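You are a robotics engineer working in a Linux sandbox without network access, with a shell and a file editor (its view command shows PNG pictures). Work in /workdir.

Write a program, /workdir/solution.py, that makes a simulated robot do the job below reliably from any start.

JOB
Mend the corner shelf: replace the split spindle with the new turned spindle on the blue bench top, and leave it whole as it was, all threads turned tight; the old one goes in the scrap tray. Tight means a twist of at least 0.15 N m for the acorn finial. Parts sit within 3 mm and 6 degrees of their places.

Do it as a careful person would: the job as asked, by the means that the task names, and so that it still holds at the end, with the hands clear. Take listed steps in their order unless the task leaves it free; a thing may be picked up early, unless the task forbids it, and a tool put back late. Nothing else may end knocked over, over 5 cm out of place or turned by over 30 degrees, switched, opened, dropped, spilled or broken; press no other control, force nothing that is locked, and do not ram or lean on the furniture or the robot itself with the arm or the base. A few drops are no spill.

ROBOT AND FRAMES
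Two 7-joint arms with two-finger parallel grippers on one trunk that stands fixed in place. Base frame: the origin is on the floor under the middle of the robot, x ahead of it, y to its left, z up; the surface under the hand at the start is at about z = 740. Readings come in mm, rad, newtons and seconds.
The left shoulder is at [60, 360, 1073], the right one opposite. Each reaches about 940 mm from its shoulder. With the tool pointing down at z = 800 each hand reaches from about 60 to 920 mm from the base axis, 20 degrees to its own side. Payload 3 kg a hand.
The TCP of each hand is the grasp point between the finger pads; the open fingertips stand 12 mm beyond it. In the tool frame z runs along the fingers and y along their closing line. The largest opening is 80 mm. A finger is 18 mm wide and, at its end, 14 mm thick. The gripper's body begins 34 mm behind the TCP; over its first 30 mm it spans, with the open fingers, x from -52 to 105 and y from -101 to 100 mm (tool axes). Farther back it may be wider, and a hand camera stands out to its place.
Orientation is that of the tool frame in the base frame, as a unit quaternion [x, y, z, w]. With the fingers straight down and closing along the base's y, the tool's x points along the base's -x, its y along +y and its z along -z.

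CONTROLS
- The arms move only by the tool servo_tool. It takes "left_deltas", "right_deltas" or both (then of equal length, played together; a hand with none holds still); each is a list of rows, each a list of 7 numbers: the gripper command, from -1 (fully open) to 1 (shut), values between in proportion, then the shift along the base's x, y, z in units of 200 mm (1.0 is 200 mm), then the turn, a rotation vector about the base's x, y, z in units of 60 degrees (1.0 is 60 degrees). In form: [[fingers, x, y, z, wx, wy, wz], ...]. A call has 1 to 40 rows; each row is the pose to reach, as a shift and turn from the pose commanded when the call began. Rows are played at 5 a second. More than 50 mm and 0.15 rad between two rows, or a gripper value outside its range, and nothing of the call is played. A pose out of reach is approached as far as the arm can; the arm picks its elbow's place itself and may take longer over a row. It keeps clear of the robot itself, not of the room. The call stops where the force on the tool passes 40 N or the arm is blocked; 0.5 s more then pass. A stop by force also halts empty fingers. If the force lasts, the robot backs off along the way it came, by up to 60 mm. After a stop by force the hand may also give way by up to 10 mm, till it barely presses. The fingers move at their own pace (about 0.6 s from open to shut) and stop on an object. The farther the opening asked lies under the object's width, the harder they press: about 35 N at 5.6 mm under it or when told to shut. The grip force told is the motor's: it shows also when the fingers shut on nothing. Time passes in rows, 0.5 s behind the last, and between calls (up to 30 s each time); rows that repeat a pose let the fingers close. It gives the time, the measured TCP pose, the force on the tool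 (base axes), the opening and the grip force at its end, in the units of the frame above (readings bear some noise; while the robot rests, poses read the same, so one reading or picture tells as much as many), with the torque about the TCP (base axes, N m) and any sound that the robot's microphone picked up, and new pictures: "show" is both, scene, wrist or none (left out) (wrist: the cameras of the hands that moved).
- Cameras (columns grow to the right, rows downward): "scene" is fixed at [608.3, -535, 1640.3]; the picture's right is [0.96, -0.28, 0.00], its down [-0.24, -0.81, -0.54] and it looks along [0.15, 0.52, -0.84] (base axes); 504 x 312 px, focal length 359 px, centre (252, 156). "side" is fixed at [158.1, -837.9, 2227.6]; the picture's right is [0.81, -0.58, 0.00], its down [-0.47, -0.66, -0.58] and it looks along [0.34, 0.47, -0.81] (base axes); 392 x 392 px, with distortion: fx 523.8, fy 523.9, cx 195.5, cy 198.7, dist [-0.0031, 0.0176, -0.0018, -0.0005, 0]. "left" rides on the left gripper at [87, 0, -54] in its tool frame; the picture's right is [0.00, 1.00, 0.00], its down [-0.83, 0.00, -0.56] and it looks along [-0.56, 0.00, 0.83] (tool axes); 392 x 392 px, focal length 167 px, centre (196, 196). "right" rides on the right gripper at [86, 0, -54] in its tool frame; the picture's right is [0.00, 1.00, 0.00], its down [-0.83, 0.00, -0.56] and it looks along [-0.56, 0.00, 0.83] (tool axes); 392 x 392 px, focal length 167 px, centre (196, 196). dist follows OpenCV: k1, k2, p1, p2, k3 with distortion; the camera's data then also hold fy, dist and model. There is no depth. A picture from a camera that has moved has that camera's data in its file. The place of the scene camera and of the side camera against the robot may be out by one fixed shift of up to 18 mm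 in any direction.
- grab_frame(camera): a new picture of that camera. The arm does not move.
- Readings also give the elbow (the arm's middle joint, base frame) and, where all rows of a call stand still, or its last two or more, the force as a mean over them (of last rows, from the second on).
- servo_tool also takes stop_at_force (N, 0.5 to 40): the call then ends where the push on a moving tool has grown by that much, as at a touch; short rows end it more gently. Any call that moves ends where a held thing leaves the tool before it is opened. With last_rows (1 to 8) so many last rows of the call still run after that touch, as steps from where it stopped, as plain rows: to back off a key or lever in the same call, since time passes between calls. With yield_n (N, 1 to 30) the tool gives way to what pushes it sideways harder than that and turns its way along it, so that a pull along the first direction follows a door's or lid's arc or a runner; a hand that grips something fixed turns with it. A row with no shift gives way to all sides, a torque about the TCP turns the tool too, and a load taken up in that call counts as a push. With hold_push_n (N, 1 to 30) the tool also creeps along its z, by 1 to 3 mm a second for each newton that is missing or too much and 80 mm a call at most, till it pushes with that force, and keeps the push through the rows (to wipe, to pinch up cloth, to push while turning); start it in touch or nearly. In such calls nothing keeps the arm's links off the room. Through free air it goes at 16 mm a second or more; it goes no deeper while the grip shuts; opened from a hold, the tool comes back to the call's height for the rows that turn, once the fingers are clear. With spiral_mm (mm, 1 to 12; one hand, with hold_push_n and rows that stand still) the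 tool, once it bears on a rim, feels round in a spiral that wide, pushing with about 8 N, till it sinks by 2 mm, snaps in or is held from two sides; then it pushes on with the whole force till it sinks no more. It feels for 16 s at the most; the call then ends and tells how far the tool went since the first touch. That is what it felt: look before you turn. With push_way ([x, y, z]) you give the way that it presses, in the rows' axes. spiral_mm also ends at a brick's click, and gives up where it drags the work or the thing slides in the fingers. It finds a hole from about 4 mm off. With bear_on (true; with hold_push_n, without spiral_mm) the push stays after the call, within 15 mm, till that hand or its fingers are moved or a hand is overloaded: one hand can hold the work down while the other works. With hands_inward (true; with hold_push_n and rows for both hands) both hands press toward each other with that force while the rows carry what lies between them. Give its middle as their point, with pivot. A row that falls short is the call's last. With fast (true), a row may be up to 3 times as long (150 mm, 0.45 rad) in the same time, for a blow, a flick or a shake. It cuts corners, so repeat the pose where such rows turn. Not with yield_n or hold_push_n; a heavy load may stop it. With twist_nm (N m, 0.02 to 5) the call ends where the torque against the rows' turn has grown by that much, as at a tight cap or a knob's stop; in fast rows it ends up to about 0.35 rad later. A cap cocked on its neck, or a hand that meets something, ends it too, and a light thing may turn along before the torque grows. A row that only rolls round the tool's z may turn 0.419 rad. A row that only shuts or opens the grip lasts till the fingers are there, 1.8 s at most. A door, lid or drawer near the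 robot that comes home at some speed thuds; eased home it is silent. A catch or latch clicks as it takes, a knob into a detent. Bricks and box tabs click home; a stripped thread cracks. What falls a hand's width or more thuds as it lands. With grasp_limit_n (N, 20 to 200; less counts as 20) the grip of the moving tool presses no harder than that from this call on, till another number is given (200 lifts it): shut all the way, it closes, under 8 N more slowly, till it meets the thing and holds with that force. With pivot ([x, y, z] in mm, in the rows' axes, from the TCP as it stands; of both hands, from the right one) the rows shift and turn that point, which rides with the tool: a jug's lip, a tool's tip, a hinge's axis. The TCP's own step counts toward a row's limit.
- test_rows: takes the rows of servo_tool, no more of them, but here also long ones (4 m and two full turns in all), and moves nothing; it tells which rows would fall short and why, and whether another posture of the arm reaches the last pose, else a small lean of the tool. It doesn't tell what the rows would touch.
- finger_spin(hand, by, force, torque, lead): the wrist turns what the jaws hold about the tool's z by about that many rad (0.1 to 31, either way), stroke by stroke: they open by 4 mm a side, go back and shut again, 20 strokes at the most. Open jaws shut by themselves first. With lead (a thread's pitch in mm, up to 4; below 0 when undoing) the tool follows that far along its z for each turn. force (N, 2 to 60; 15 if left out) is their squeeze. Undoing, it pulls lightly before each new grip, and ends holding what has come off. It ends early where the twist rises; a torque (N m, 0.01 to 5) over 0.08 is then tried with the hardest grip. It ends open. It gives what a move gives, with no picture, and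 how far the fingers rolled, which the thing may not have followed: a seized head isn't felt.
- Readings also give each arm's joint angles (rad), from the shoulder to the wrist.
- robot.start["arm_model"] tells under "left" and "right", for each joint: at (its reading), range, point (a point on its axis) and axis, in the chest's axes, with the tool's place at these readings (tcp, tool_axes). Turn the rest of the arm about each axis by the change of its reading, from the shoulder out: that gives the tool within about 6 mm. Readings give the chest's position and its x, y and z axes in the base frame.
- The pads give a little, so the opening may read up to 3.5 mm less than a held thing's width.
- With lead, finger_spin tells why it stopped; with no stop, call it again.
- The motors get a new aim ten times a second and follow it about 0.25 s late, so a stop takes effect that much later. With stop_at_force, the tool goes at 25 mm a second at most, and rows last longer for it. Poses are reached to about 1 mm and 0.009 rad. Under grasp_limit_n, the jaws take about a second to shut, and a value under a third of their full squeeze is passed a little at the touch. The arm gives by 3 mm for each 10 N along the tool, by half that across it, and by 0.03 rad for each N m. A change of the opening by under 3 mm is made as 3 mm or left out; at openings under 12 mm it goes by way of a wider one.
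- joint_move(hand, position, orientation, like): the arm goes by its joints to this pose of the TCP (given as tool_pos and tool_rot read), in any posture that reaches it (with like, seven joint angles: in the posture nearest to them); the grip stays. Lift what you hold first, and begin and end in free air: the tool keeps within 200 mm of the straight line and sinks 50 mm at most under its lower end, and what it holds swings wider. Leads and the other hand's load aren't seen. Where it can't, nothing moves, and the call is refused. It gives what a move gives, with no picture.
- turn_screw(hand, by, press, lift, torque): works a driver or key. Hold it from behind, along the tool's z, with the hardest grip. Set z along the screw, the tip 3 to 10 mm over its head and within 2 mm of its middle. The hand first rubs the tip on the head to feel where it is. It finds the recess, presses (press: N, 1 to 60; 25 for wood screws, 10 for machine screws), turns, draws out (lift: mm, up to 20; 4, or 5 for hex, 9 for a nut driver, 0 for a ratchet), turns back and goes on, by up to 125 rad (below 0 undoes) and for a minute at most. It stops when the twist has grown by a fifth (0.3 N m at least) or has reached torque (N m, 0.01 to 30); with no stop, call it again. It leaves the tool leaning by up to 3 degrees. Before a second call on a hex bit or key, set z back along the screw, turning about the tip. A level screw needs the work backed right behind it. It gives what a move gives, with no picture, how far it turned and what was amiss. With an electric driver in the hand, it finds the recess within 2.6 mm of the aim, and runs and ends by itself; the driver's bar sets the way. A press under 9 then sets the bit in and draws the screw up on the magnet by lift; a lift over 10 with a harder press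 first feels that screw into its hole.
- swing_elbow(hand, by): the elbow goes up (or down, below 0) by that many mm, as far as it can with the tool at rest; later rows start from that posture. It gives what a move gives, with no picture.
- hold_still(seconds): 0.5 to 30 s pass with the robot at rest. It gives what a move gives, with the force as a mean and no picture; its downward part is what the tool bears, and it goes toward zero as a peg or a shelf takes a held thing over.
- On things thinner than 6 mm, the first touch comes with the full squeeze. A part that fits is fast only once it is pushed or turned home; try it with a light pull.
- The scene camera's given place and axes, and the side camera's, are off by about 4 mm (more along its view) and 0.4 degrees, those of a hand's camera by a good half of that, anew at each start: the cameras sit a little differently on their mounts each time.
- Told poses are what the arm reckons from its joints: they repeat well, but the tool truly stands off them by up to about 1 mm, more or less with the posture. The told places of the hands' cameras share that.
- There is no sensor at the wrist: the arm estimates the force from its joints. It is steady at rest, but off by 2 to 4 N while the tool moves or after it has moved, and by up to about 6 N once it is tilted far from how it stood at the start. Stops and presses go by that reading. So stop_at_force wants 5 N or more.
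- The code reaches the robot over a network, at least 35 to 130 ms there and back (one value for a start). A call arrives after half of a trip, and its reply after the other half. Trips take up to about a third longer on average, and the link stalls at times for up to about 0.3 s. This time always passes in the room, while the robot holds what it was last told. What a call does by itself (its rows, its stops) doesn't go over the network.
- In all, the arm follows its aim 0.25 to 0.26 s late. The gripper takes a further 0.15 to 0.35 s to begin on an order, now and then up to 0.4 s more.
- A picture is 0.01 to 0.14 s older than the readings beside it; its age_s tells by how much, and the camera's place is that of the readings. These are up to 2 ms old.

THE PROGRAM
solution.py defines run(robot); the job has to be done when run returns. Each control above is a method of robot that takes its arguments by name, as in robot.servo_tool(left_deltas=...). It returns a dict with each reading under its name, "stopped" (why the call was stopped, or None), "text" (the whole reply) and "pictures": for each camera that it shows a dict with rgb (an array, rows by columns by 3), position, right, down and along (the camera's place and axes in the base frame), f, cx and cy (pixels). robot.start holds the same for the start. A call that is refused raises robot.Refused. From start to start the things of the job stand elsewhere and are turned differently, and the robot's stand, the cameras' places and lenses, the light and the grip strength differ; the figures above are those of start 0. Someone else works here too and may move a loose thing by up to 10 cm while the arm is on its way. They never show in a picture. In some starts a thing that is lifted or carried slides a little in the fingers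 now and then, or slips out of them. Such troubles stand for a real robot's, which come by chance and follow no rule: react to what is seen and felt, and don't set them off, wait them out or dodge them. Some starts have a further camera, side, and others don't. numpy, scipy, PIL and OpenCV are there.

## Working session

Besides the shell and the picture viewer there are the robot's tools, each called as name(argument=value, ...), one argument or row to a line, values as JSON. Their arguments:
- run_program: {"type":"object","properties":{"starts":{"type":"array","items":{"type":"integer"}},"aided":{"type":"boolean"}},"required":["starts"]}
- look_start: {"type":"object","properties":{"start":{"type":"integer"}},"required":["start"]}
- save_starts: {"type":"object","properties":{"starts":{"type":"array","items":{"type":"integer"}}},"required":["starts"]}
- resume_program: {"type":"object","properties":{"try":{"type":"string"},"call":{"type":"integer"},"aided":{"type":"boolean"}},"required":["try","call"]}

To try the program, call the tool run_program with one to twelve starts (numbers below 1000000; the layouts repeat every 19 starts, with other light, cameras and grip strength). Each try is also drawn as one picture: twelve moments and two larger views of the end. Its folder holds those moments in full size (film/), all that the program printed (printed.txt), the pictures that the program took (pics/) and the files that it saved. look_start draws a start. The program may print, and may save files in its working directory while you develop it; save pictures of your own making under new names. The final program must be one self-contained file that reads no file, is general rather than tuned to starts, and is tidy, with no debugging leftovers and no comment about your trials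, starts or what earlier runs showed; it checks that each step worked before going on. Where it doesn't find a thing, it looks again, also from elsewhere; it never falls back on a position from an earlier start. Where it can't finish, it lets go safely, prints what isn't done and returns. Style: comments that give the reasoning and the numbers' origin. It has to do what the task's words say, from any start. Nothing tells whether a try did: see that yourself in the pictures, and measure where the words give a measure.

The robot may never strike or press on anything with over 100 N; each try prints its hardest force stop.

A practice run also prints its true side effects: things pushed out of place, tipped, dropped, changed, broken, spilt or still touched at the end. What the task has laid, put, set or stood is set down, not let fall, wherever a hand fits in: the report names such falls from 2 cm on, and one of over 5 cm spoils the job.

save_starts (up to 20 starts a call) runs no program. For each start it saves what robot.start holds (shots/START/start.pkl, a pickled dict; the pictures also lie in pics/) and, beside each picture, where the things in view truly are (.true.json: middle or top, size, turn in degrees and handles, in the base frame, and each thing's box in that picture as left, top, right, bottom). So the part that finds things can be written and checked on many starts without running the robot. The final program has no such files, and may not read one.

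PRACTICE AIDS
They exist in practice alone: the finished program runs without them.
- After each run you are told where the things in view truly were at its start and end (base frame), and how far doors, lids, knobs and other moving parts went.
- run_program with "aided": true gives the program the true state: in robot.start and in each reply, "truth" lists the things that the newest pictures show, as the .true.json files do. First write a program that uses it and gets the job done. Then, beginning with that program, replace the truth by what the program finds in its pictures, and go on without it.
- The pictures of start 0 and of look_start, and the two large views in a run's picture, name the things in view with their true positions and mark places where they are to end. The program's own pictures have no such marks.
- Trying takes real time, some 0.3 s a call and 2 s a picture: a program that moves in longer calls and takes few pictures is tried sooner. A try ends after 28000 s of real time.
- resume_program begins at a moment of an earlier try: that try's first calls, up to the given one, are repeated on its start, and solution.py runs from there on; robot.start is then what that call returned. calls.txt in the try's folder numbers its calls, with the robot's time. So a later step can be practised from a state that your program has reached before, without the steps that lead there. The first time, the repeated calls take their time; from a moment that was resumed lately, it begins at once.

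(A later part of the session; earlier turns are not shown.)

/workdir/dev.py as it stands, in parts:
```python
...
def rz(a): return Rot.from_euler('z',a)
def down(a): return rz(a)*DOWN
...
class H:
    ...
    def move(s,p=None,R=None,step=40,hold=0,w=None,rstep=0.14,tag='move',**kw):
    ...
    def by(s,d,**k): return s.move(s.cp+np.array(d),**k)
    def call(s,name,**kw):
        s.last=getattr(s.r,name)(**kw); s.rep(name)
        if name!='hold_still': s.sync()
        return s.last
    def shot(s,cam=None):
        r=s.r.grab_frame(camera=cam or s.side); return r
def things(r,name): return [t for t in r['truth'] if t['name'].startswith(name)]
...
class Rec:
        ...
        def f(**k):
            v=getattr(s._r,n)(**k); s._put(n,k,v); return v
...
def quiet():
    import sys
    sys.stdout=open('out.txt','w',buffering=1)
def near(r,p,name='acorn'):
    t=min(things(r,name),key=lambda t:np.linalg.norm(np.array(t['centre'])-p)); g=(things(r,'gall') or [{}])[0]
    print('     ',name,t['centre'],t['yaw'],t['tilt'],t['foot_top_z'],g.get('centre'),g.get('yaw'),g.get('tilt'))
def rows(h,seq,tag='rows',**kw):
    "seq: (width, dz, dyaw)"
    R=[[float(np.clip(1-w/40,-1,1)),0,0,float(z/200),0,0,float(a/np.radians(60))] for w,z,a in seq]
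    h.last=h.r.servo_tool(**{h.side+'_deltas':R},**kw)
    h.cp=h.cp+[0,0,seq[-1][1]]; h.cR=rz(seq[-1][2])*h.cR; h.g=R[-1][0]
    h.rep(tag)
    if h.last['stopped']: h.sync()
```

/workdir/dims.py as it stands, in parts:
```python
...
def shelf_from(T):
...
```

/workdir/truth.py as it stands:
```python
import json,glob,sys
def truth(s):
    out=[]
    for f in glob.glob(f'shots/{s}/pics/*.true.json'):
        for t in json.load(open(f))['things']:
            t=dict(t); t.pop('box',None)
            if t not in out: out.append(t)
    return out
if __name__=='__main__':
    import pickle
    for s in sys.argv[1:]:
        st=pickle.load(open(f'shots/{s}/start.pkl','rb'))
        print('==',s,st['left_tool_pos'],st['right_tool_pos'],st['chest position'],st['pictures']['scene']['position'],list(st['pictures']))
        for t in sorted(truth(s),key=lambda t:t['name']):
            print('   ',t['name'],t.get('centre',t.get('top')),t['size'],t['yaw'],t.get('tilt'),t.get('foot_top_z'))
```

View /workdir/pics/m1.png

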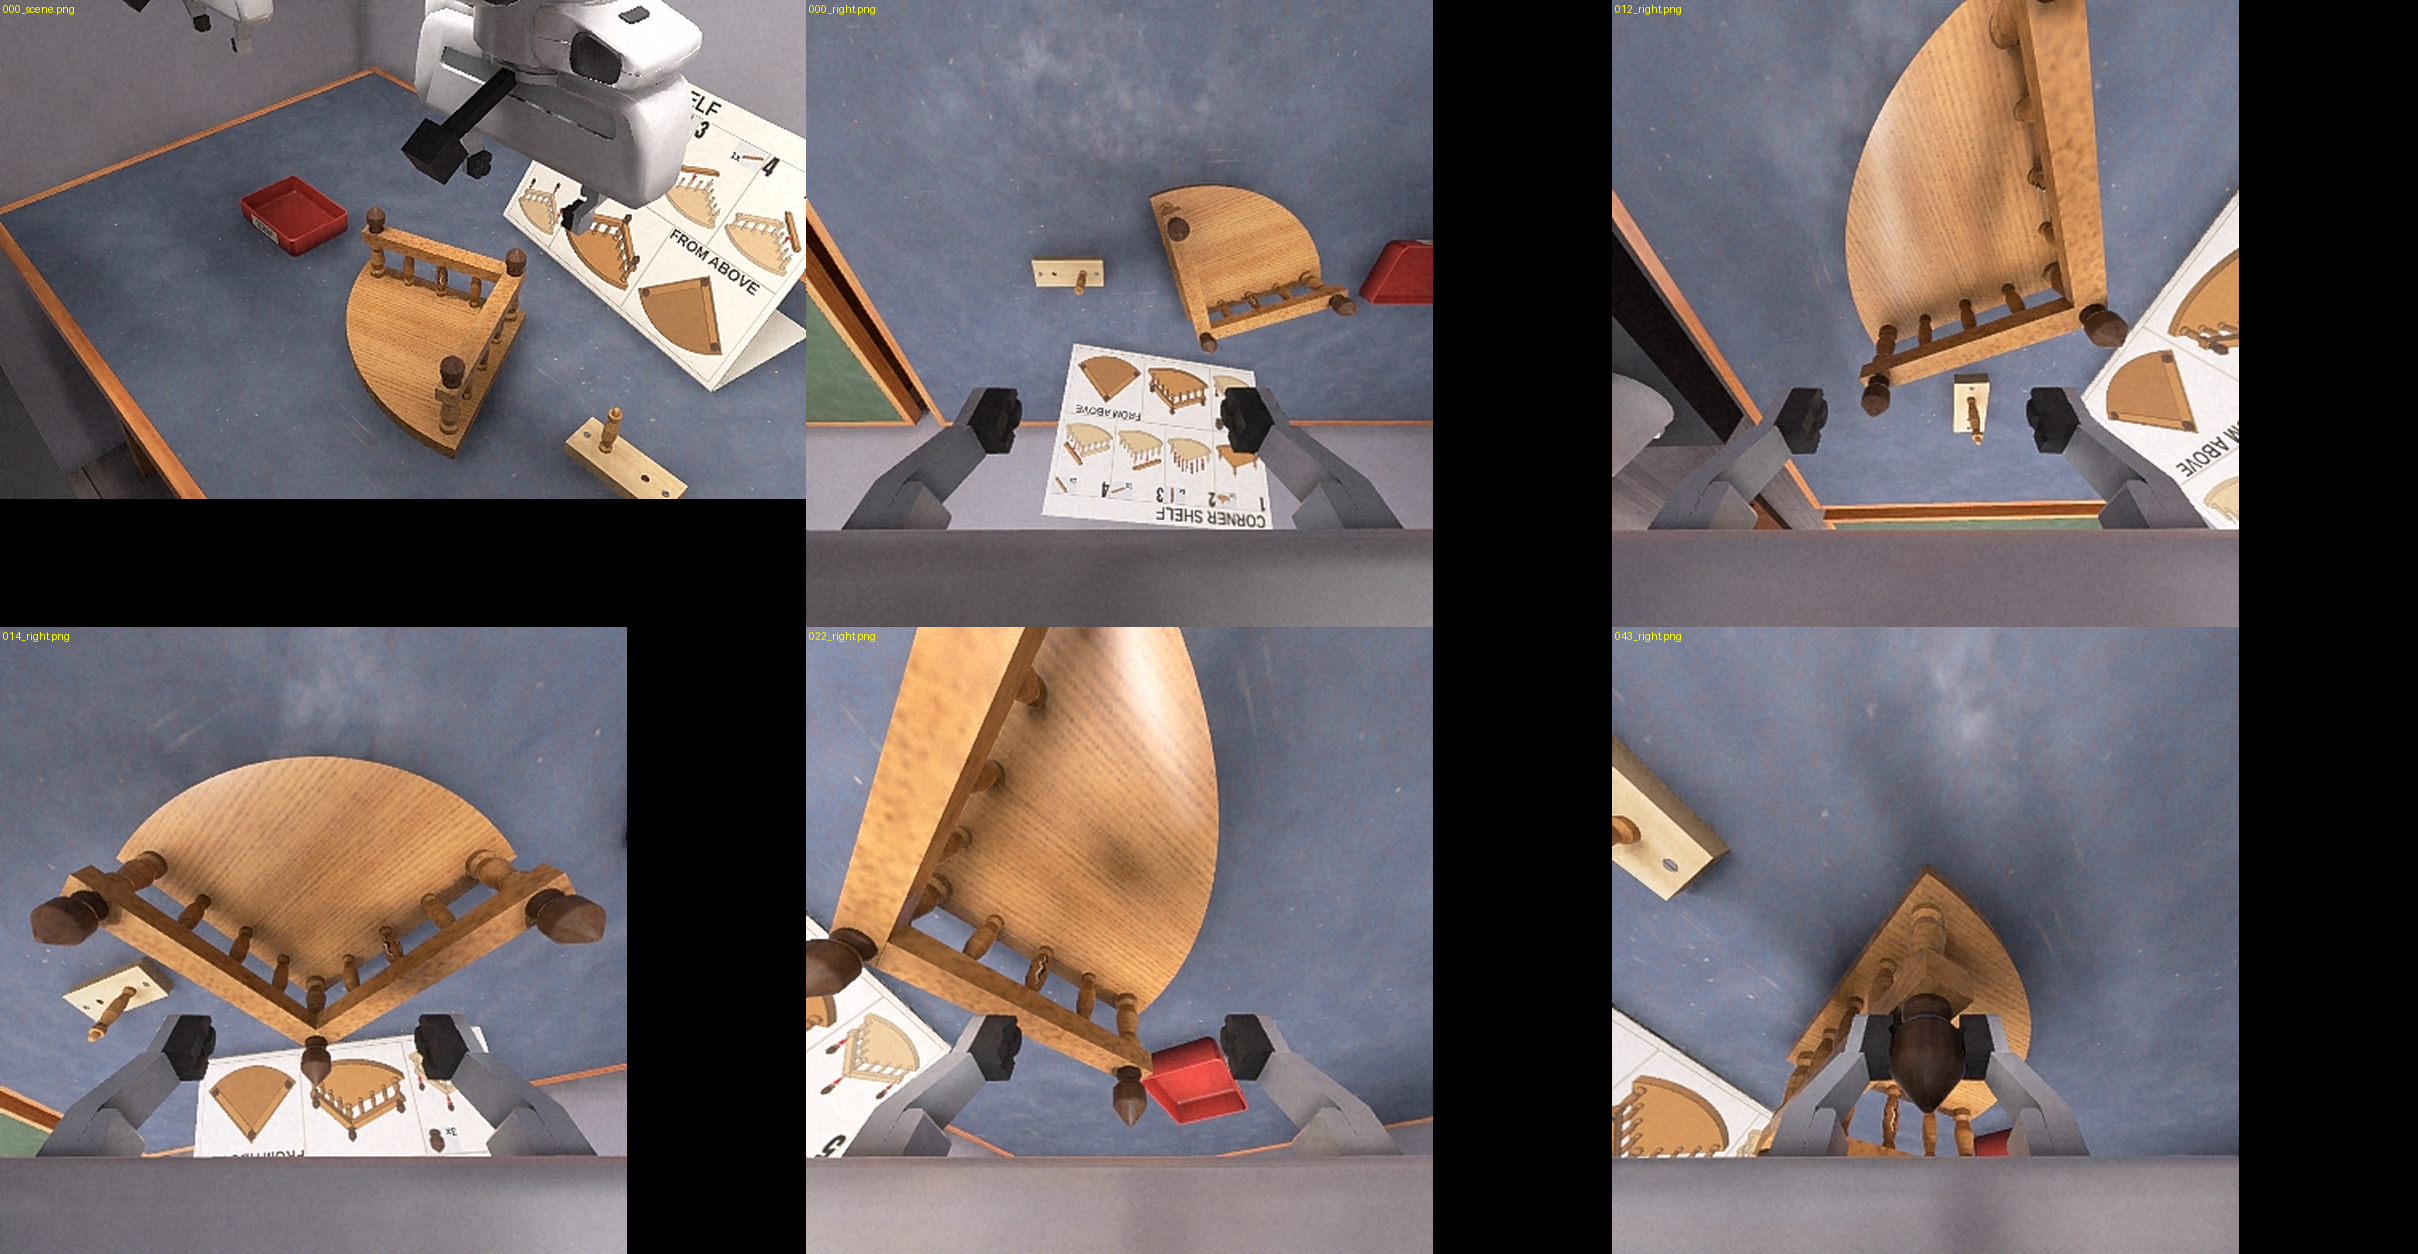

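```bash
cd /workdir && cat runs/010_start1/printed.txt | cut -c1-400 | tail -20; cat runs/007_start1/solution.py; tail -5 runs/007_start1/calls.txt | cut -c1-200; tail -8 runs/007_start1/out.txt | cut -c1-220
```

```text
import sys; sys.path.insert(0,'/workdir')
from dev import *
def run(robot):
    quiet(); t0=time.time()
    robot=Rec(robot)
    l=H(robot,'left'); l.move([400,450,1150])
    h=H(robot,'right')
    for f,park in zip([[508,-225,857.],[692,-154,857.],[620,30,857.]],[[420,-350],[420,-430],[420,-510]]):
        f=np.array(f)
        h.move(f+[0,0,45],down(0),w=40,hold=1)
        q7=h.last['right_joint angles'][6]
        h.move(R=rz(-(1.93-q7))*h.cR,rstep=0.41)
        h.move(f+[0,0,1],hold=2)
        print(h.last['right_joint angles'])
        S=5.4; n=13
        for i in range(7):
            dz=S/2/np.pi
            seq=[(0,0,0)]+[(0,dz*k/n,S*k/n) for k in range(1,n+1)]+[(0,dz,S)]
            seq+=[(36,dz,S)]+[(36,dz,S*k/n) for k in range(n-1,-1,-1)]
            rows(h,seq,grasp_limit_n=200 if i==0 else 20)
        h.move(w=0,grasp_limit_n=200)
        h.move(h.cp+[0,0,0.3],R=rz(2.0)*h.cR,rstep=0.41)
        near(h.shot(),f)
        h.by([0,0,4],hold=1)
        h.by([0,0,45],hold=1)
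        near(h.shot(),f)
        h.move([*park,900],down(0))
        h.move([*park,768])
        h.move([*park,758],stop_at_force=5,step=2)
        h.move(w=45)
        h.by([0,0,60]); near(h.shot(),h.p)
        h.move([*park,905])
        print(time.time()-t0)
66 215.6 s servo_tool
67 216.8 s servo_tool
68 217.9 s servo_tool
69 218.1 s grab_frame
70 219.3 s servo_tool
212.1 move p [ 419.8 -509.9  900.4] e [-0.2  0.1  0.4] [ 4.  0. -2.] yaw -0.1 F [-0.2, 0.8, -0.9] T [0.03, -0.08, -0.08] w 24.8 33.3  
213.5 move p [ 420.3 -510.5  768.7] e [ 0.3 -0.5  0.7] [ 4. -2. -2.] yaw -0.1 F [0.0, -0.3, -1.9] T [0.06, -0.07, -0.07] w 24.8 33.0  
215.6 move p [ 420.2 -510.4  760.6] e [ 0.2 -0.4  2.6] [ 4.  0. -2.] yaw -0.1 F [-0.8, 1.8, -2.1] T [-0.09, -0.32, -0.15] w 24.8 32.9 stopped in row 5 (right hand): the force on the tool changed by as much as was asked; 
216.8 move p [ 420.2 -510.4  760.6] e [0. 0. 0.] [0. 0. 0.] yaw -0.1 F [-0.9, 1.7, -2.2] T [-0.09, -0.32, -0.15] w 44.6 0.1  
217.9 move p [ 419.8 -509.7  820.2] e [-0.4  0.7 -0.4] [0. 0. 0.] yaw -0.1 F [-1.8, 1.6, -1.5] T [-0.16, -0.09, -0.01] w 44.6 0.1  
      acorn [420.0, -510.0, 759.0] 178.0 0 [740.0, 778.0] [561.0, -97.0, 793.0] 111.0 0
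219.3 move p [ 420.7 -509.9  905.2] e [0.7 0.1 0.2] [-0. -4. -0.] yaw -0.1 F [-1.7, -0.1, -0.1] T [-0.05, -0.34, -0.17] w 44.6 0.0  
424.66154742240906
```

```bash
cd /workdir && cat runs/008_start1/solution.py; cat runs/008_start1/calls.txt | cut -c1-100 | tail -5; grep -h finger_spin runs/00[2-5]*/printed.txt runs/00[2-5]*/out.txt 2>/dev/null | cut -c1-420 | head
```

```text
import sys; sys.path.insert(0,'/workdir')
from dev import *
def run(robot):
    quiet(); t0=time.time()
    robot=Rec(robot)
    h=H(robot,'right')
    a=np.radians(111.2)
    h.move([600,-100,930],down(a-np.radians(135)),w=70,hold=1); h.shot()
    for name,c,yaw,park in (('upper',[598.6,-191.0],a-np.pi/2,[560,-520]),('lower',[656,-61],a,[560,-590])):
        h.move([*c,880],down(yaw),w=50,hold=1); h.shot()
        h.move([*c,834],hold=2)
        h.move(w=0,grasp_limit_n=200); h.shot()
        for i in range(4): h.by([0,0,3],hold=1)
        h.by([0,0,25],step=5,hold=1)
        r=h.shot(); near(r,h.p,name); show(r,'turned','split'); h.shot('scene')
        h.by([0,0,40])
        h.move([*park,900],down(0))
        h.move([*park,762])
        h.move([*park,750],stop_at_force=5,step=2)
        h.move(w=50)
        h.move([*park,830]); near(h.shot(),h.p,name)
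        h.move([*park,900])
    h.move([656,-63,860],down(a-np.pi/2),hold=1); h.shot()
    h.move([656,-63,800],hold=2); h.shot()
    h.move(w=0); h.shot()
    for i in range(4): h.by([0,0,3],hold=1)
    h.by([0,0,15],step=5,hold=1)
    r=h.shot(); near(r,h.p,'split')
    print(time.time()-t0)
120 279.7 s servo_tool
121 280.8 s servo_tool
122 281.8 s servo_tool
123 283.3 s servo_tool
124 283.4 s grab_frame
17.6 finger_spin p [ 509.  -224.2  858.6] e [1.  0.8 0.6] [    0.      3.1 -3141.6] yaw -180.0 F [-1.7, 0.0, -2.0] T [0.05, -0.36, -0.11] w 38.5 0.1  fingers rolled: -3.142 | strokes: 2
36.4 finger_spin p [ 508.3 -225.2  858.9] e [-0.7 -1.   0.3] [   0.3   -1.  1050. ] yaw -119.8 F [-1.7, -0.2, -0.8] T [0.14, -0.28, -0.09] w 38.2 0.0  fingers rolled: -3.142 | strokes: 2
65.3 finger_spin p [ 507.5 -225.1  859.1] e [-0.8  0.1  0.2] [-4.7  4.2  1.7] yaw -119.7 F [-0.6, 0.6, -1.4] T [-0.01, -0.25, -0.14] w 38.2 0.0  fingers rolled: -3.142 | strokes: 3
139.8 finger_spin p [ 505.5 -228.1  862.6] e [-2.  -3.   3.5] [ -5.9 -12.6 192.6] yaw -108.7 F [0.0, 0.1, -0.6] T [0.01, -0.08, 0.04] w 38.2 0.2  fingers rolled: -15.882 | strokes: 6
```

```bash
cd /workdir && cat > solution.py <<'EOF'
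import sys; sys.path.insert(0,'/workdir')
from dev import *
import os
os.environ['X']='1'
from dims import shelf_from
def run(robot):
    quiet(); t0=time.time()
    robot=Rec(robot)
    h=H(robot,'right')
    for k,(loc,park,off) in enumerate(zip([[0,197],[0,0],[197,0]],[[420,-350],[420,-430],[420,-510]],[0,0.8,1.6])):
        h.move([*park,830],down(0),w=45,hold=1)
        r=h.shot(); t=min(things(r,'acorn'),key=lambda t:np.linalg.norm(np.array(t['centre'][:2])-park))
        h.move([*t['centre'][:2],760],hold=2); h.move(w=0,grasp_limit_n=200)
        h.move([*park,920]); h.shot()
        o,a,R=shelf_from(h.shot('scene')['truth']); f=np.array([*(o+R@loc),857.])
        print('stud',f)
        h.move([*(f[:2]+[off,0]),920]);
        q7=h.last['right_joint angles'][6]
        h.move(R=rz(q7+3.5)*h.cR,rstep=0.41) if q7+3.5<3.1 else (h.move(R=rz((q7+3.5)/2)*h.cR,rstep=0.41),h.move(R=rz((q7+3.5)/2)*h.cR,rstep=0.41))
        h.move([*h.cp[:2],872],hold=2); h.shot()
        h.move([*h.cp[:2],861],stop_at_force=5,step=1); near(h.shot(),f)
        h.by([0,0,-0.8],hold=1)
        S=5.4; n=13
        for i in range(7):
            dz=-S/2/np.pi
            seq=[(0,0,0)]+[(0,dz*k/n,-S*k/n) for k in range(1,n+1)]+[(0,dz,-S)]
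            rows(h,seq,grasp_limit_n=20,twist_nm=0.12)
            near(h.shot(),f)
            q7=h.last['right_joint angles'][6]; back=q7+3.5
            rows(h,[(36,0,0)]+[(36,0,back*k/n) for k in range(1,n+1)])
        if k==0:
            h.move(w=0,grasp_limit_n=200)
            for i in range(30):
                h.move(R=rz(-0.12)*h.cR,hold=4,tag='tight'); 
                r=h.shot(); near(r,f)
                if abs(h.last['right_wrist_torque'][2])>0.33 or np.linalg.norm(h.last['right_ft_force'][:2])>7: break
            h.call('hold_still',seconds=2)
            h.move(w=36,hold=4); near(h.shot(),f)
        elif k==1:
            for tq in (0.16,0.25,0.35):
                h.call('finger_spin',hand='right',by=3,force=30,torque=tq,lead=1); near(h.shot(),f)
        else:
            h.move(w=0,grasp_limit_n=200)
            for tq in (0.1,0.2,0.3):
                rows(h,[(0,0,-0.06*k) for k in range(1,40)],twist_nm=tq); near(h.shot(),f)
                h.call('hold_still',seconds=1)
                h.move(w=36,hold=4)
                q7=h.last['right_joint angles'][6]; back=q7+3.5
                rows(h,[(36,0,back*k/n) for k in range(1,n+1)])
                h.move(w=0)
        h.move(w=45); h.by([0,0,60])
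        print(time.time()-t0)
EOF
```

```text
(no output)
```

resume_program(
  try="007_start1",
  call=70,
  aided=true,
)

```text
start 1: the program crashed; ended at 242 s after 18 calls; force stops 0; side effects: gallery finial3 is still touched; picture: runs/011_start1/film.png
truly, at the start (base frame, mm): galleried corner shelf middle [561.0, -96.0, 793.0], turned 111.0 degrees; turned spindle middle [674.0, -108.0, 790.0], turned 111.0 degrees; turned spindle middle [615.0, -360.0, 789.0], turned -90.0 degrees; turned spindle middle [638.0, -16.0, 790.0], turned 111.0 degrees; turned spindle middle [646.0, -172.0, 790.0], turned 111.0 degrees; turned spindle middle [600.0, -190.0, 790.0], turned 111.0 degrees; turned spindle middle [554.0, -207.0, 790.0], turned 111.0 degrees; lower gallery rail middle [656.0, -60.0, 829.0], turned 111.0 degrees; upper gallery rail middle [598.0, -190.0, 829.0], turned -159.0 degrees; acorn finial middle [692.0, -154.0, 857.0], turned 111.0 degrees; acorn finial middle [620.0, 30.0, 857.0], turned 111.0 degrees; acorn finial middle [508.0, -225.0, 857.0], turned 111.0 degrees; split spindle middle [656.0, -62.0, 790.0], turned 111.0 degrees; scrap tray top [615.0, 230.0, 744.0], turned -90.0 degrees; scrap tray middle [615.0, 230.0, 757.0], turned -90.0 degrees
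truly, at the end (base frame, mm): galleried corner shelf middle [560.0, -98.0, 793.0], turned 111.0 degrees; turned spindle middle [673.0, -110.0, 790.0], turned 111.0 degrees; turned spindle middle [615.0, -360.0, 789.0], turned -90.0 degrees; turned spindle middle [637.0, -18.0, 790.0], turned 112.0 degrees; turned spindle middle [645.0, -173.0, 790.0], turned 111.0 degrees; turned spindle middle [600.0, -191.0, 790.0], turned 111.0 degrees; turned spindle middle [554.0, -209.0, 790.0], turned 111.0 degrees; lower gallery rail middle [655.0, -62.0, 829.0], turned 112.0 degrees; upper gallery rail middle [598.0, -192.0, 829.0], turned -159.0 degrees; acorn finial middle [420.0, -430.0, 759.0], turned -158.0 degrees; acorn finial middle [420.0, -510.0, 759.0], turned 178.0 degrees; acorn finial middle [508.0, -227.0, 862.0], turned 128.0 degrees; split spindle middle [655.0, -64.0, 790.0], turned 111.0 degrees; scrap tray top [615.0, 230.0, 744.0], turned -90.0 degrees; shelf leaflet middle [925.0, -209.0, 873.0], turned -102.0 degrees
Traceback (most recent call last):
  File "solution.py", line 30, in run
    rows(h,[(36,0,0)]+[(36,0,back*k/n) for k in range(1,n+1)])
    ~~~~^^^^^^^^^^^^^^^^^^^^^^^^^^^^^^^^^^^^^^^^^^^^^^^^^^^^^^
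  File "/workdir/dev.py", line 84, in rows
    h.last=h.r.servo_tool(**{h.side+'_deltas':R},**kw)
           ~~~~~~~~~~~~~~^^^^^^^^^^^^^^^^^^^^^^^^^^^^^
  File "/workdir/dev.py", line 63, in f
    v=getattr(s._r,n)(**k); s._put(n,k,v); return v
Refused: row 2 steps farther than a row can; nothing moved
```

```bash
cd /workdir && cut -c1-260 runs/011_start1/out.txt; sed -i 's/for k in range(1,n+1)\])$/for k in range(1,n+1)])/; s/back\*k\/n) for k in range(1,n+1)/back*k\/14) for k in range(1,15)/' solution.py
```

```text
221.4 move p [ 419.  -349.3  829.4] e [-1.   0.7 -0.6] [-2.  2.  4.] yaw 0.2 F [-1.6, -0.3, -0.7] T [0.0, -0.22, 0.0] w 44.6 0.0  
223.1 move p [ 418.  -349.9  759.4] e [-1.   0.1 -0.6] [0. 2. 4.] yaw 0.2 F [-1.5, 0.8, -1.1] T [-0.16, -0.22, -0.15] w 44.6 0.0  
224.9 move p [ 418.  -349.9  759.4] e [-1.   0.1 -0.6] [0. 2. 4.] yaw 0.2 F [-1.5, 0.8, -1.1] T [-0.16, -0.23, -0.15] w 24.8 33.4  
226.9 move p [ 419.4 -350.3  919.4] e [-0.6 -0.3 -0.6] [-4.  2.  2.] yaw 0.1 F [0.1, 0.0, -1.8] T [-0.06, -0.2, -0.08] w 24.8 33.0  
stud [ 508.81 -226.61  857.  ]
228.9 move p [ 507.5 -226.4  919.4] e [-1.31  0.21 -0.6 ] [-2. -2.  0.] yaw -0.0 F [-0.3, -2.5, -0.3] T [0.12, -0.1, -0.05] w 24.8 33.1  
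230.8 move p [ 508.3 -226.8  919.8] e [-0.51 -0.19 -0.2 ] [ 0.5 -2.8 -7.6] yaw 110.8 F [-3.2, -0.7, -0.6] T [0.05, -0.44, -0.09] w 24.8 32.6  
232.4 move p [ 507.8 -226.4  920.1] e [-1.01  0.21  0.1 ] [ 1.1  2.6 -8.4] yaw -138.1 F [-0.1, 1.7, -2.3] T [-0.13, -0.29, -0.06] w 24.8 32.8  
233.8 move p [ 508.1 -226.6  871.4] e [-0.71  0.01 -0.6 ] [3.7 1.4 0.5] yaw -137.5 F [0.1, 0.6, -0.8] T [-0.13, -0.12, -0.06] w 24.8 33.6  
236.4 move p [ 508.  -226.6  864.6] e [-0.81  0.01  3.6 ] [3.7 1.4 0.5] yaw -137.5 F [-0.5, 1.1, 0.0] T [-0.14, -0.23, -0.07] w 24.8 32.8 stopped in row 9 (right hand): the force on the tool changed by as much as was asked; the commanded pose now lies on the r
      acorn [507.0, -228.0, 864.0] 75.0 0 [845.0, 883.0] [561.0, -97.0, 793.0] 111.0 0
237.6 move p [ 508.1 -226.6  864.6] e [0.1 0.  0.8] [0. 0. 0.] yaw -137.5 F [-0.9, 0.5, 2.6] T [-0.13, -0.22, -0.07] w 24.8 32.7  
241.6 rows p [ 508.5 -226.1  863.2] e [0.5  0.5  0.26] [-5.6  0.3 10.3] yaw -86.4 F [0.2, 2.3, -2.0] T [-0.16, -0.34, 0.0] w 24.8 20.7  
      acorn [508.0, -227.0, 862.0] 128.0 0 [843.0, 881.0] [560.0, -98.0, 793.0] 111.0 0
```

resume_program(
  try="007_start1",
  call=70,
  aided=true,
)

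```text
start 1: the program ran to its end; ended at 591 s after 203 calls; force stops 0; side effects: none; picture: runs/012_start1/film.png
truly, at the start (base frame, mm): galleried corner shelf middle [561.0, -96.0, 793.0], turned 111.0 degrees; turned spindle middle [674.0, -108.0, 790.0], turned 111.0 degrees; turned spindle middle [615.0, -360.0, 789.0], turned -90.0 degrees; turned spindle middle [638.0, -16.0, 790.0], turned 111.0 degrees; turned spindle middle [646.0, -172.0, 790.0], turned 111.0 degrees; turned spindle middle [600.0, -190.0, 790.0], turned 111.0 degrees; turned spindle middle [554.0, -207.0, 790.0], turned 111.0 degrees; lower gallery rail middle [656.0, -60.0, 829.0], turned 111.0 degrees; upper gallery rail middle [598.0, -190.0, 829.0], turned -159.0 degrees; acorn finial middle [692.0, -154.0, 857.0], turned 111.0 degrees; acorn finial middle [620.0, 30.0, 857.0], turned 111.0 degrees; acorn finial middle [508.0, -225.0, 857.0], turned 111.0 degrees; split spindle middle [656.0, -62.0, 790.0], turned 111.0 degrees; scrap tray top [615.0, 230.0, 744.0], turned -90.0 degrees; scrap tray middle [615.0, 230.0, 757.0], turned -90.0 degrees
truly, at the end (base frame, mm): galleried corner shelf middle [559.0, -99.0, 793.0], turned 111.0 degrees; turned spindle middle [672.0, -111.0, 790.0], turned 109.0 degrees; turned spindle middle [615.0, -360.0, 789.0], turned -90.0 degrees; turned spindle middle [637.0, -19.0, 790.0], turned 108.0 degrees; turned spindle middle [644.0, -175.0, 790.0], turned 111.0 degrees; turned spindle middle [598.0, -192.0, 790.0], turned 110.0 degrees; turned spindle middle [552.0, -210.0, 790.0], turned 111.0 degrees; lower gallery rail middle [654.0, -63.0, 829.0], turned 111.0 degrees; upper gallery rail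 middle [596.0, -193.0, 829.0], turned -159.0 degrees; acorn finial middle [690.0, -157.0, 857.0], turned -137.0 degrees; acorn finial middle [620.0, 27.0, 859.0], turned -59.0 degrees; acorn finial middle [506.0, -228.0, 860.0], turned 152.0 degrees; split spindle middle [655.0, -65.0, 790.0], turned 109.0 degrees; scrap tray top [615.0, 230.0, 744.0], turned -90.0 degrees; scrap tray middle [615.0, 230.0, 757.0], turned -90.0 degrees; shelf leaflet middle [925.0, -209.0, 873.0], turned -102.0 degrees
```

```bash
cd /workdir && sed -e 's/stopped in row/STOP/; s/the force on the tool changed by as much as was asked.*/force/' runs/012_start1/out.txt | sed -E 's/ e \[[^]]*\] \[[^]]*\]//' | cut -c1-250 | sed -n '12,220p' | grep -v ' move p' | awk 'NR<=30 || NR>=78'
```

```text
241.6 rows p [ 508.7 -226.3  863.2] yaw -86.9 F [-1.6, 0.4, -0.5] T [-0.11, -0.35, -0.01] w 24.8 20.6  
      acorn [508.0, -228.0, 862.0] 128.0 0 [843.0, 881.0] [560.0, -98.0, 793.0] 112.0 0
245.7 rows p [ 507.9 -226.6  863. ] yaw -130.7 F [-1.4, 1.4, -0.1] T [-0.12, -0.42, -0.17] w 36.0 0.0  
247.6 rows p [ 507.6 -226.9  863. ] yaw -159.5 F [-1.3, -2.6, 0.5] T [0.12, -0.04, -0.08] w 24.5 18.2 STOP 4 (right hand): the torque grew by the amount asked; the commanded pose is now the measured one stopped in row 4 (right hand): the torque grew 
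      acorn [508.0, -228.0, 862.0] 99.0 0 [843.0, 881.0] [560.0, -98.0, 793.0] 112.0 0
251.6 rows p [ 507.5 -226.9  863.2] yaw -100.1 F [-1.0, 0.9, 0.0] T [-0.05, -0.21, -0.22] w 35.6 0.0  
253.6 rows p [ 507.5 -227.2  863.1] yaw -114.2 F [-0.2, -0.9, 0.2] T [-0.01, -0.19, -0.12] w 24.5 18.8 STOP 3 (right hand): the torque grew by the amount asked; the commanded pose is now the measured one stopped in row 3 (right hand): the torque grew
      acorn [507.0, -228.0, 862.0] 84.0 0 [843.0, 881.0] [559.0, -98.0, 793.0] 112.0 0
257.6 rows p [ 507.9 -227.4  863.2] yaw -98.3 F [-1.1, 1.5, -1.4] T [-0.12, -0.32, -0.19] w 35.6 0.1  
260.2 rows p [ 507.5 -227.5  863.1] yaw -159.9 F [-0.1, -1.0, 0.4] T [0.14, -0.24, -0.01] w 24.8 19.0 STOP 5 (right hand): the torque grew by the amount asked; the commanded pose is now the measured one stopped in row 5 (right hand): the torque grew 
      acorn [508.0, -228.0, 862.0] 23.0 0 [843.0, 881.0] [559.0, -99.0, 793.0] 112.0 0
264.3 rows p [ 507.4 -227.2  863. ] yaw -100.4 F [-0.9, 0.3, -0.8] T [0.02, -0.37, -0.13] w 36.0 0.1  
266.3 rows p [ 507.2 -227.2  863. ] yaw -138.7 F [-1.3, 0.8, -1.8] T [-0.21, -0.2, -0.16] w 24.8 18.3 STOP 4 (right hand): the torque grew by the amount asked; the commanded pose is now the measured one stopped in row 4 (right hand): the torque grew 
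      acorn [507.0, -228.0, 862.0] -16.0 0 [843.0, 881.0] [559.0, -99.0, 793.0] 112.0 0
270.3 rows p [ 507.5 -227.   862.8] yaw -99.2 F [-0.9, 0.5, -0.6] T [0.02, -0.25, -0.19] w 36.0 0.1  
272.5 rows p [ 507.4 -227.   862.7] yaw -137.3 F [-2.5, 1.6, 0.4] T [-0.03, -0.16, -0.06] w 24.8 19.7 STOP 4 (right hand): the torque grew by the amount asked; the commanded pose is now the measured one stopped in row 4 (right hand): the torque grew 
      acorn [507.0, -228.0, 862.0] -54.0 0 [843.0, 881.0] [559.0, -98.0, 793.0] 112.0 0
276.5 rows p [ 507.6 -226.9  862.9] yaw -99.4 F [-0.4, -0.8, -2.3] T [0.17, -0.06, 0.09] w 35.6 0.0  
280.7 rows p [ 507.1 -227.   861.9] yaw -48.5 F [1.4, 0.8, 0.0] T [-0.05, -0.08, -0.17] w 24.5 18.6  
      acorn [507.0, -228.0, 861.0] -3.0 0 [842.0, 880.0] [559.0, -98.0, 793.0] 112.0 0
284.9 rows p [ 507.3 -227.   862. ] yaw -128.9 F [-0.6, 1.4, -1.3] T [-0.15, -0.31, -0.06] w 36.4 0.0  
287.7 tight p [ 507.4 -227.1  861.9] yaw -136.1 F [0.4, 0.8, -1.5] T [0.08, -0.17, -0.17] w 24.5 32.8  
      acorn [507.0, -228.0, 861.0] -10.0 0 [842.0, 880.0] [559.0, -98.0, 793.0] 112.0 0
289.5 tight p [ 507.4 -227.1  861.9] yaw -142.9 F [-1.3, 0.0, -2.1] T [0.0, -0.38, -0.14] w 24.5 33.0  
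      acorn [507.0, -228.0, 861.0] -17.0 0 [842.0, 880.0] [559.0, -98.0, 793.0] 112.0 0
291.3 tight p [ 507.4 -227.1  861.9] yaw -149.7 F [-0.2, 0.8, -2.9] T [0.02, -0.21, -0.01] w 24.5 33.1  
      acorn [507.0, -228.0, 861.0] -24.0 0 [842.0, 880.0] [559.0, -98.0, 793.0] 112.0 0
293.2 tight p [ 507.5 -227.1  861.9] yaw -156.6 F [0.0, -1.1, -2.1] T [0.07, -0.1, -0.11] w 24.5 32.9  
      acorn [507.0, -228.0, 861.0] -30.0 0 [842.0, 880.0] [559.0, -98.0, 793.0] 112.0 0
294.9 tight p [ 507.5 -227.1  861.9] yaw -163.6 F [-0.4, 0.3, -1.1] T [0.04, -0.23, -0.05] w 24.5 33.1  
337.7 tight p [ 507.1 -227.3  861.5] yaw 31.4 F [-1.1, 1.0, -0.9] T [-0.06, -0.31, -0.01] w 24.5 33.5  
      acorn [507.0, -228.0, 860.0] 159.0 0 [841.0, 879.0] [559.0, -98.0, 793.0] 112.0 0
339.5 tight p [ 507.  -227.3  861.4] yaw 24.3 F [-1.0, 0.0, -2.8] T [0.08, -0.36, -0.07] w 24.5 32.9  
      acorn [507.0, -228.0, 860.0] 152.0 0 [841.0, 879.0] [559.0, -98.0, 793.0] 112.0 0
342.2 hold_still p [ 507.  -227.3  861.4] yaw 24.3 F [-0.8, -0.1, -2.7] T [0.11, -0.34, -0.07] w 24.5 33.0  
      acorn [507.0, -228.0, 860.0] 152.0 0 [841.0, 879.0] [559.0, -98.0, 793.0] 112.0 0
244.7272243499756
stud [ 690.05 -155.46  857.  ]
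      acorn [691.0, -157.0, 863.0] 36.0 0 [844.0, 882.0] [560.0, -99.0, 793.0] 111.0 0
372.5 rows p [ 690.7 -156.1  863.8] yaw -64.5 F [1.0, -0.5, 0.2] T [0.12, -0.05, -0.21] w 24.5 20.7 STOP 14 (right hand): the torque grew by the amount asked; the commanded pose is now the measured one stopped in row 14 (right hand): the torque grew 
      acorn [691.0, -157.0, 862.0] 134.0 0 [843.0, 881.0] [560.0, -99.0, 793.0] 111.0 0
376.8 rows p [ 690.6 -156.6  863.9] yaw -175.2 F [0.3, -0.4, -0.1] T [0.09, -0.07, -0.09] w 36.4 0.0  
381.6 rows p [ 690.4 -156.4  862.9] yaw -124.8 F [-1.8, -0.5, -0.4] T [0.04, -0.4, -0.26] w 24.8 18.2  
      acorn [690.0, -157.0, 861.0] -175.0 0 [842.0, 880.0] [560.0, -99.0, 793.0] 111.0 0
385.8 rows p [ 690.6 -155.3  863. ] yaw -176.3 F [-1.0, 1.7, -0.5] T [0.0, -0.37, -0.3] w 35.6 0.1  
387.8 rows p [ 691.1 -156.1  862.9] yaw 175.8 F [-0.7, 0.6, 0.9] T [0.08, -0.14, -0.13] w 24.8 18.6 STOP 2 (right hand): the torque grew by the amount asked; the commanded pose is now the measured one stopped in row 2 (right hand): the torque grew by
      acorn [691.0, -157.0, 861.0] 177.0 0 [842.0, 880.0] [560.0, -99.0, 793.0] 111.0 0
391.9 rows p [ 691.2 -156.4  863.3] yaw -162.1 F [-1.1, 0.2, -1.6] T [-0.2, -0.27, -0.18] w 36.0 0.1  
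394.4 rows p [ 690.9 -156.9  862.9] yaw 112.4 F [-0.5, 0.5, 0.3] T [-0.21, -0.1, -0.07] w 24.8 18.4 STOP 6 (right hand): the torque grew by the amount asked; the commanded pose is now the measured one stopped in row 6 (right hand): the torque grew by
      acorn [691.0, -157.0, 861.0] 92.0 0 [842.0, 880.0] [560.0, -99.0, 793.0] 111.0 0
398.5 rows p [ 691.1 -156.9  862.9] yaw -167.3 F [1.0, 0.2, 0.3] T [0.03, -0.13, -0.2] w 35.6 0.0  
402.6 rows p [ 690.7 -156.8  862.6] yaw 18.8 F [-0.8, -0.5, -1.4] T [0.05, -0.09, -0.15] w 24.5 18.6 STOP 9 (right hand): the torque grew by the amount asked; the commanded pose is now the measured one stopped in row 9 (right hand): the torque grew b
      acorn [691.0, -158.0, 861.0] -83.0 0 [842.0, 880.0] [560.0, -100.0, 793.0] 111.0 0
406.8 rows p [ 690.7 -155.9  862.4] yaw -172.4 F [-1.0, 0.3, -1.6] T [-0.04, -0.23, 0.02] w 35.6 0.1  
411.0 rows p [ 690.6 -157.   861.5] yaw -122.4 F [-1.8, -0.3, -1.1] T [0.19, -0.2, -0.01] w 24.8 18.3  
      acorn [690.0, -158.0, 860.0] -32.0 0 [841.0, 879.0] [560.0, -100.0, 793.0] 111.0 0
415.1 rows p [ 690.8 -156.8  861.4] yaw -176.4 F [0.4, 0.5, -0.3] T [-0.09, -0.17, -0.02] w 36.0 0.1  
419.4 rows p [ 690.6 -156.4  860.9] yaw -126.4 F [0.1, -0.1, -1.8] T [-0.08, -0.24, -0.04] w 24.8 17.8  
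      acorn [690.0, -158.0, 859.0] 18.0 0 [840.0, 878.0] [560.0, -100.0, 793.0] 111.0 0
423.6 rows p [ 690.8 -156.9  861.3] yaw -176.2 F [-1.7, 0.0, -1.7] T [0.21, -0.25, -0.04] w 35.6 0.0  
432.0 finger_spin p [ 690.1 -156.5  860.2] yaw 11.4 F [-1.1, 1.1, -1.9] T [-0.08, -0.13, -0.09] w 38.2 0.0  fingers rolled: 3.002 | strokes: 2
      acorn [690.0, -158.0, 858.0] -154.0 0 [839.0, 877.0] [560.0, -99.0, 793.0] 111.0 0
448.7 finger_spin p [ 690.4 -156.1  859.8] yaw -40.9 F [0.2, 1.2, -0.6] T [-0.19, -0.13, -0.15] w 38.2 0.1  fingers rolled: 3.002 | strokes: 3
      acorn [690.0, -157.0, 858.0] 35.0 0 [839.0, 877.0] [560.0, -99.0, 793.0] 111.0 0
464.8 finger_spin p [ 690.4 -155.5  859.5] yaw -92.6 F [-2.0, 0.9, -0.5] T [-0.15, -0.49, -0.23] w 38.2 0.1  fingers rolled: 3.002 | strokes: 2
      acorn [690.0, -157.0, 857.0] -137.0 0 [838.0, 876.0] [560.0, -99.0, 793.0] 111.0 0
496.23829889297485
stud [619.76  26.4  857.  ]
      acorn [622.0, 25.0, 864.0] 22.0 1 [845.0, 883.0] [560.0, -99.0, 793.0] 111.0 0
490.7 rows p [621.6  26.8 863.6] yaw -105.2 F [-1.7, 2.7, -1.1] T [-0.09, -0.19, -0.25] w 24.8 20.1  
      acorn [622.0, 25.0, 862.0] 72.0 0 [843.0, 881.0] [560.0, -100.0, 793.0] 110.0 0
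494.8 rows p [621.4  25.6 863.2] yaw -158.4 F [-0.5, 0.7, -0.9] T [-0.21, -0.12, -0.08] w 36.0 0.1  
499.7 rows p [621.   26.1 862.3] yaw -108.5 F [-0.4, 0.5, -1.2] T [0.02, -0.16, -0.02] w 24.8 18.4 STOP 15 (right hand): the torque grew by the amount asked; the commanded pose is now the measured one stopped in row 15 (right hand): the torque grew b
      acorn [621.0, 25.0, 862.0] 123.0 0 [843.0, 881.0] [560.0, -100.0, 793.0] 110.0 0
503.7 rows p [620.7  26.6 862.4] yaw -158.5 F [0.4, 2.2, -1.7] T [-0.2, -0.2, -0.12] w 35.6 0.0  
507.8 rows p [620.7  26.1 861.7] yaw -38.4 F [0.4, 0.9, 0.5] T [-0.01, -0.01, -0.15] w 24.5 17.8 STOP 12 (right hand): the torque grew by the amount asked; the commanded pose is now the measured one stopped in row 12 (right hand): the torque grew by 
      acorn [621.0, 25.0, 861.0] -116.0 0 [842.0, 880.0] [560.0, -100.0, 793.0] 111.0 0
512.0 rows p [621.2  26.  861.4] yaw -157.7 F [-0.7, 1.7, -2.3] T [-0.24, -0.31, -0.14] w 36.4 0.1  
516.6 rows p [620.8  26.2 860.8] yaw 21.0 F [-1.1, 0.4, -0.4] T [-0.01, -0.34, -0.16] w 24.5 17.9 STOP 10 (right hand): the torque grew by the amount asked; the commanded pose is now the measured one stopped in row 10 (right hand): the torque grew by
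      acorn [621.0, 25.0, 860.0] 63.0 0 [841.0, 879.0] [560.0, -100.0, 793.0] 110.0 0
520.8 rows p [620.8  26.2 861. ] yaw -156.8 F [-0.8, 1.0, -0.4] T [-0.17, -0.23, -0.14] w 36.4 0.0  
522.6 rows p [620.8  26.2 860.8] yaw -170.2 F [-1.0, 1.6, -2.0] T [-0.05, -0.21, -0.02] w 24.5 19.4 STOP 3 (right hand): the torque grew by the amount asked; the commanded pose is now the measured one stopped in row 3 (right hand): the torque grew by
      acorn [621.0, 25.0, 860.0] 50.0 0 [841.0, 879.0] [560.0, -100.0, 793.0] 110.0 0
526.8 rows p [620.7  26.2 860.9] yaw -149.3 F [-1.0, -0.1, -1.0] T [-0.13, -0.38, -0.13] w 35.6 0.0  
529.1 rows p [620.8  26.7 860.7] yaw 141.9 F [-0.3, 1.0, -2.2] T [-0.16, -0.3, -0.1] w 24.5 18.6 STOP 5 (right hand): the torque grew by the amount asked; the commanded pose is now the measured one stopped in row 5 (right hand): the torque grew by th
      acorn [621.0, 25.0, 860.0] -19.0 0 [841.0, 879.0] [560.0, -100.0, 793.0] 110.0 0
533.3 rows p [620.3  27.3 861.1] yaw -152.5 F [0.1, 2.4, -1.8] T [-0.23, -0.1, -0.13] w 35.6 0.0  
536.4 rows p [620.3  27.4 860.6] yaw 57.4 F [-0.3, 0.1, -0.9] T [0.06, -0.26, -0.11] w 24.5 18.4 STOP 9 (right hand): the torque grew by the amount asked; the commanded pose is now the measured one stopped in row 9 (right hand): the torque grew by th
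      acorn [621.0, 26.0, 860.0] -168.0 0 [841.0, 879.0] [560.0, -99.0, 793.0] 111.0 0
540.6 rows p [620.   27.2 860.9] yaw -156.7 F [-2.3, 0.7, -1.9] T [-0.14, -0.42, -0.15] w 36.4 0.1  
551.5 rows p [620.1  27.3 860.2] yaw 69.1 F [1.3, 0.4, -1.6] T [0.08, -0.1, -0.25] w 24.1 33.2  
      acorn [620.0, 26.0, 859.0] 56.0 0 [840.0, 878.0] [560.0, -99.0, 793.0] 111.0 0
553.2 hold_still p [620.1  27.3 860.2] yaw 69.2 F [1.1, 0.4, -1.6] T [0.1, -0.09, -0.24] w 24.1 32.6  
558.9 rows p [619.7  27.5 860.7] yaw -156.6 F [-1.8, 1.9, 0.6] T [-0.22, -0.31, -0.13] w 36.4 0.1  
562.7 rows p [619.7  27.6 860.5] yaw -177.1 F [-1.6, 0.4, -0.1] T [0.08, -0.3, 0.07] w 24.8 33.4 STOP 7 (right hand): the torque grew by the amount asked; the commanded pose is now the measured one stopped in row 7 (right hand): the torque grew by th
      acorn [620.0, 26.0, 859.0] 36.0 0 [840.0, 878.0] [560.0, -99.0, 793.0] 111.0 0
564.4 hold_still p [619.7  27.6 860.5] yaw -177.1 F [-1.7, 0.4, -0.2] T [0.07, -0.28, 0.06] w 24.8 32.4  
569.9 rows p [619.8  27.2 861.2] yaw -150.0 F [0.9, -0.9, -1.8] T [0.12, -0.19, -0.28] w 35.6 0.1  
580.6 rows p [619.5  27.8 860.7] yaw 112.7 F [-1.0, 0.7, -0.6] T [-0.12, -0.22, 0.01] w 24.5 32.8 STOP 29 (right hand): the torque grew by the amount asked; the commanded pose is now the measured one stopped in row 29 (right hand): the torque grew by
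      acorn [620.0, 26.0, 859.0] -60.0 0 [840.0, 878.0] [559.0, -99.0, 793.0] 111.0 0
582.3 hold_still p [619.5  27.8 860.7] yaw 112.7 F [-0.7, 0.8, -1.0] T [-0.1, -0.18, 0.0] w 24.5 33.0  
587.6 rows p [619.7  27.8 860.7] yaw -154.1 F [-0.8, 1.1, -2.8] T [-0.21, -0.27, -0.1] w 35.6 0.0  
764.3700270652771
```

```bash
cd /workdir && cat > solution.py <<'EOF'
import sys; sys.path.insert(0,'/workdir')
from dev import *
from dims import shelf_from
def run(robot):
    quiet(); t0=time.time()
    robot=Rec(robot)
    l=H(robot,'left'); l.move([400,450,1150])
    h=H(robot,'right')
    o,a,R=shelf_from(robot.start['truth'])
    for k,loc in enumerate([[0,197],[0,0],[197,0]]):
        o,a,R=shelf_from(h.shot('scene')['truth'])
        f=np.array([*(o+R@loc),858.])
        if np.hypot(f[0]-60,f[1]+360)>770: continue
        h.move([*h.cp[:2],930]); h.move([*f[:2],930],down(0),w=45)
        h.move(f,hold=2); near(h.shot(),f)
        h.move(w=0,grasp_limit_n=200)
        h.move(R=rz(1.2)*h.cR,rstep=0.3); near(h.shot(),f)
        for tq in (0.1,0.16,0.22,0.3,0.4):
            h.call('finger_spin',hand='right',by=2.5 if tq==0.1 else 1.0,force=(8,15,25)[k],torque=tq,lead=1); near(h.shot(),f)
        h.move(w=45); h.by([0,0,60])
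        q7=h.last['right_joint angles'][6]; h.move(R=rz(q7/2)*h.cR,rstep=0.4); h.move(R=rz(q7/2)*h.cR,rstep=0.4)
        print(time.time()-t0)
EOF
```

```text
(no output)
```

run_program(
  starts=[1,3],
  aided=true,
)

```text
start 1: the program ran to its end; ended at 228 s after 67 calls; force stops 0; side effects: none; picture: runs/013_start1/film.png
truly, at the start (base frame, mm): galleried corner shelf middle [561.0, -96.0, 793.0], turned 111.0 degrees; turned spindle middle [674.0, -108.0, 790.0], turned 111.0 degrees; turned spindle middle [615.0, -360.0, 789.0], turned -90.0 degrees; turned spindle middle [638.0, -16.0, 790.0], turned 111.0 degrees; turned spindle middle [646.0, -172.0, 790.0], turned 111.0 degrees; turned spindle middle [600.0, -190.0, 790.0], turned 111.0 degrees; turned spindle middle [554.0, -207.0, 790.0], turned 111.0 degrees; lower gallery rail middle [656.0, -60.0, 829.0], turned 111.0 degrees; upper gallery rail middle [598.0, -190.0, 829.0], turned -159.0 degrees; acorn finial middle [692.0, -154.0, 857.0], turned 111.0 degrees; acorn finial middle [620.0, 30.0, 857.0], turned 111.0 degrees; acorn finial middle [508.0, -225.0, 857.0], turned 111.0 degrees; split spindle middle [656.0, -62.0, 790.0], turned 111.0 degrees; scrap tray top [615.0, 230.0, 744.0], turned -90.0 degrees; scrap tray middle [615.0, 230.0, 757.0], turned -90.0 degrees
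truly, at the end (base frame, mm): galleried corner shelf middle [560.0, -98.0, 793.0], turned 110.0 degrees; turned spindle middle [673.0, -112.0, 790.0], turned 110.0 degrees; turned spindle middle [615.0, -360.0, 789.0], turned -90.0 degrees; turned spindle middle [639.0, -19.0, 790.0], turned 110.0 degrees; turned spindle middle [644.0, -175.0, 790.0], turned 110.0 degrees; turned spindle middle [598.0, -192.0, 790.0], turned 110.0 degrees; turned spindle middle [552.0, -209.0, 790.0], turned 111.0 degrees; lower gallery rail middle [656.0, -64.0, 829.0], turned 110.0 degrees; upper gallery rail middle [596.0, -192.0, 829.0], turned -160.0 degrees; acorn finial middle [690.0, -158.0, 857.0], turned 81.0 degrees; acorn finial middle [623.0, 27.0, 857.0], turned 82.0 degrees; acorn finial middle [505.0, -225.0, 857.0], turned 85.0 degrees; split spindle middle [656.0, -66.0, 790.0], turned 110.0 degrees; scrap tray top [615.0, 230.0, 744.0], turned -90.0 degrees; scrap tray middle [615.0, 230.0, 757.0], turned -90.0 degrees; shelf leaflet middle [925.0, -209.0, 873.0], turned -102.0 degrees

start 3: the program ran to its end; ended at 228 s after 67 calls; force stops 0; side effects: none; picture: runs/013_start3/film.png
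truly, at the start (base frame, mm): galleried corner shelf middle [466.0, 11.0, 793.0], turned 163.0 degrees; turned spindle middle [546.0, 92.0, 790.0], turned 163.0 degrees; turned spindle middle [615.0, -260.0, 789.0], turned -90.0 degrees; turned spindle middle [452.0, 121.0, 790.0], turned 163.0 degrees; turned spindle middle [578.0, 31.0, 790.0], turned 163.0 degrees; turned spindle middle [564.0, -16.0, 790.0], turned 163.0 degrees; turned spindle middle [549.0, -64.0, 790.0], turned 163.0 degrees; lower gallery rail middle [497.0, 107.0, 829.0], turned 163.0 degrees; upper gallery rail middle [563.0, -18.0, 829.0], turned -107.0 degrees; acorn finial middle [593.0, 78.0, 857.0], turned 163.0 degrees; acorn finial middle [405.0, 136.0, 857.0], turned 163.0 degrees; acorn finial middle [535.0, -111.0, 857.0], turned 163.0 degrees; split spindle middle [499.0, 107.0, 790.0], turned 163.0 degrees; scrap tray top [615.0, 330.0, 744.0], turned -90.0 degrees; scrap tray middle [615.0, 330.0, 757.0], turned -90.0 degrees
truly, at the end (base frame, mm): galleried corner shelf middle [465.0, 10.0, 793.0], turned 162.0 degrees; turned spindle middle [545.0, 91.0, 790.0], turned 162.0 degrees; turned spindle middle [615.0, -260.0, 789.0], turned -90.0 degrees; turned spindle middle [451.0, 121.0, 790.0], turned 163.0 degrees; turned spindle middle [577.0, 29.0, 790.0], turned 162.0 degrees; turned spindle middle [562.0, -18.0, 790.0], turned 162.0 degrees; turned spindle middle [547.0, -65.0, 790.0], turned 162.0 degrees; lower gallery rail middle [496.0, 106.0, 829.0], turned 162.0 degrees; upper gallery rail middle [562.0, -20.0, 829.0], turned -108.0 degrees; acorn finial middle [592.0, 76.0, 857.0], turned 134.0 degrees; acorn finial middle [404.0, 135.0, 857.0], turned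 133.0 degrees; acorn finial middle [533.0, -112.0, 857.0], turned 138.0 degrees; split spindle middle [498.0, 106.0, 790.0], turned 162.0 degrees; scrap tray top [615.0, 330.0, 744.0], turned -90.0 degrees; scrap tray middle [615.0, 330.0, 757.0], turned -90.0 degrees
```

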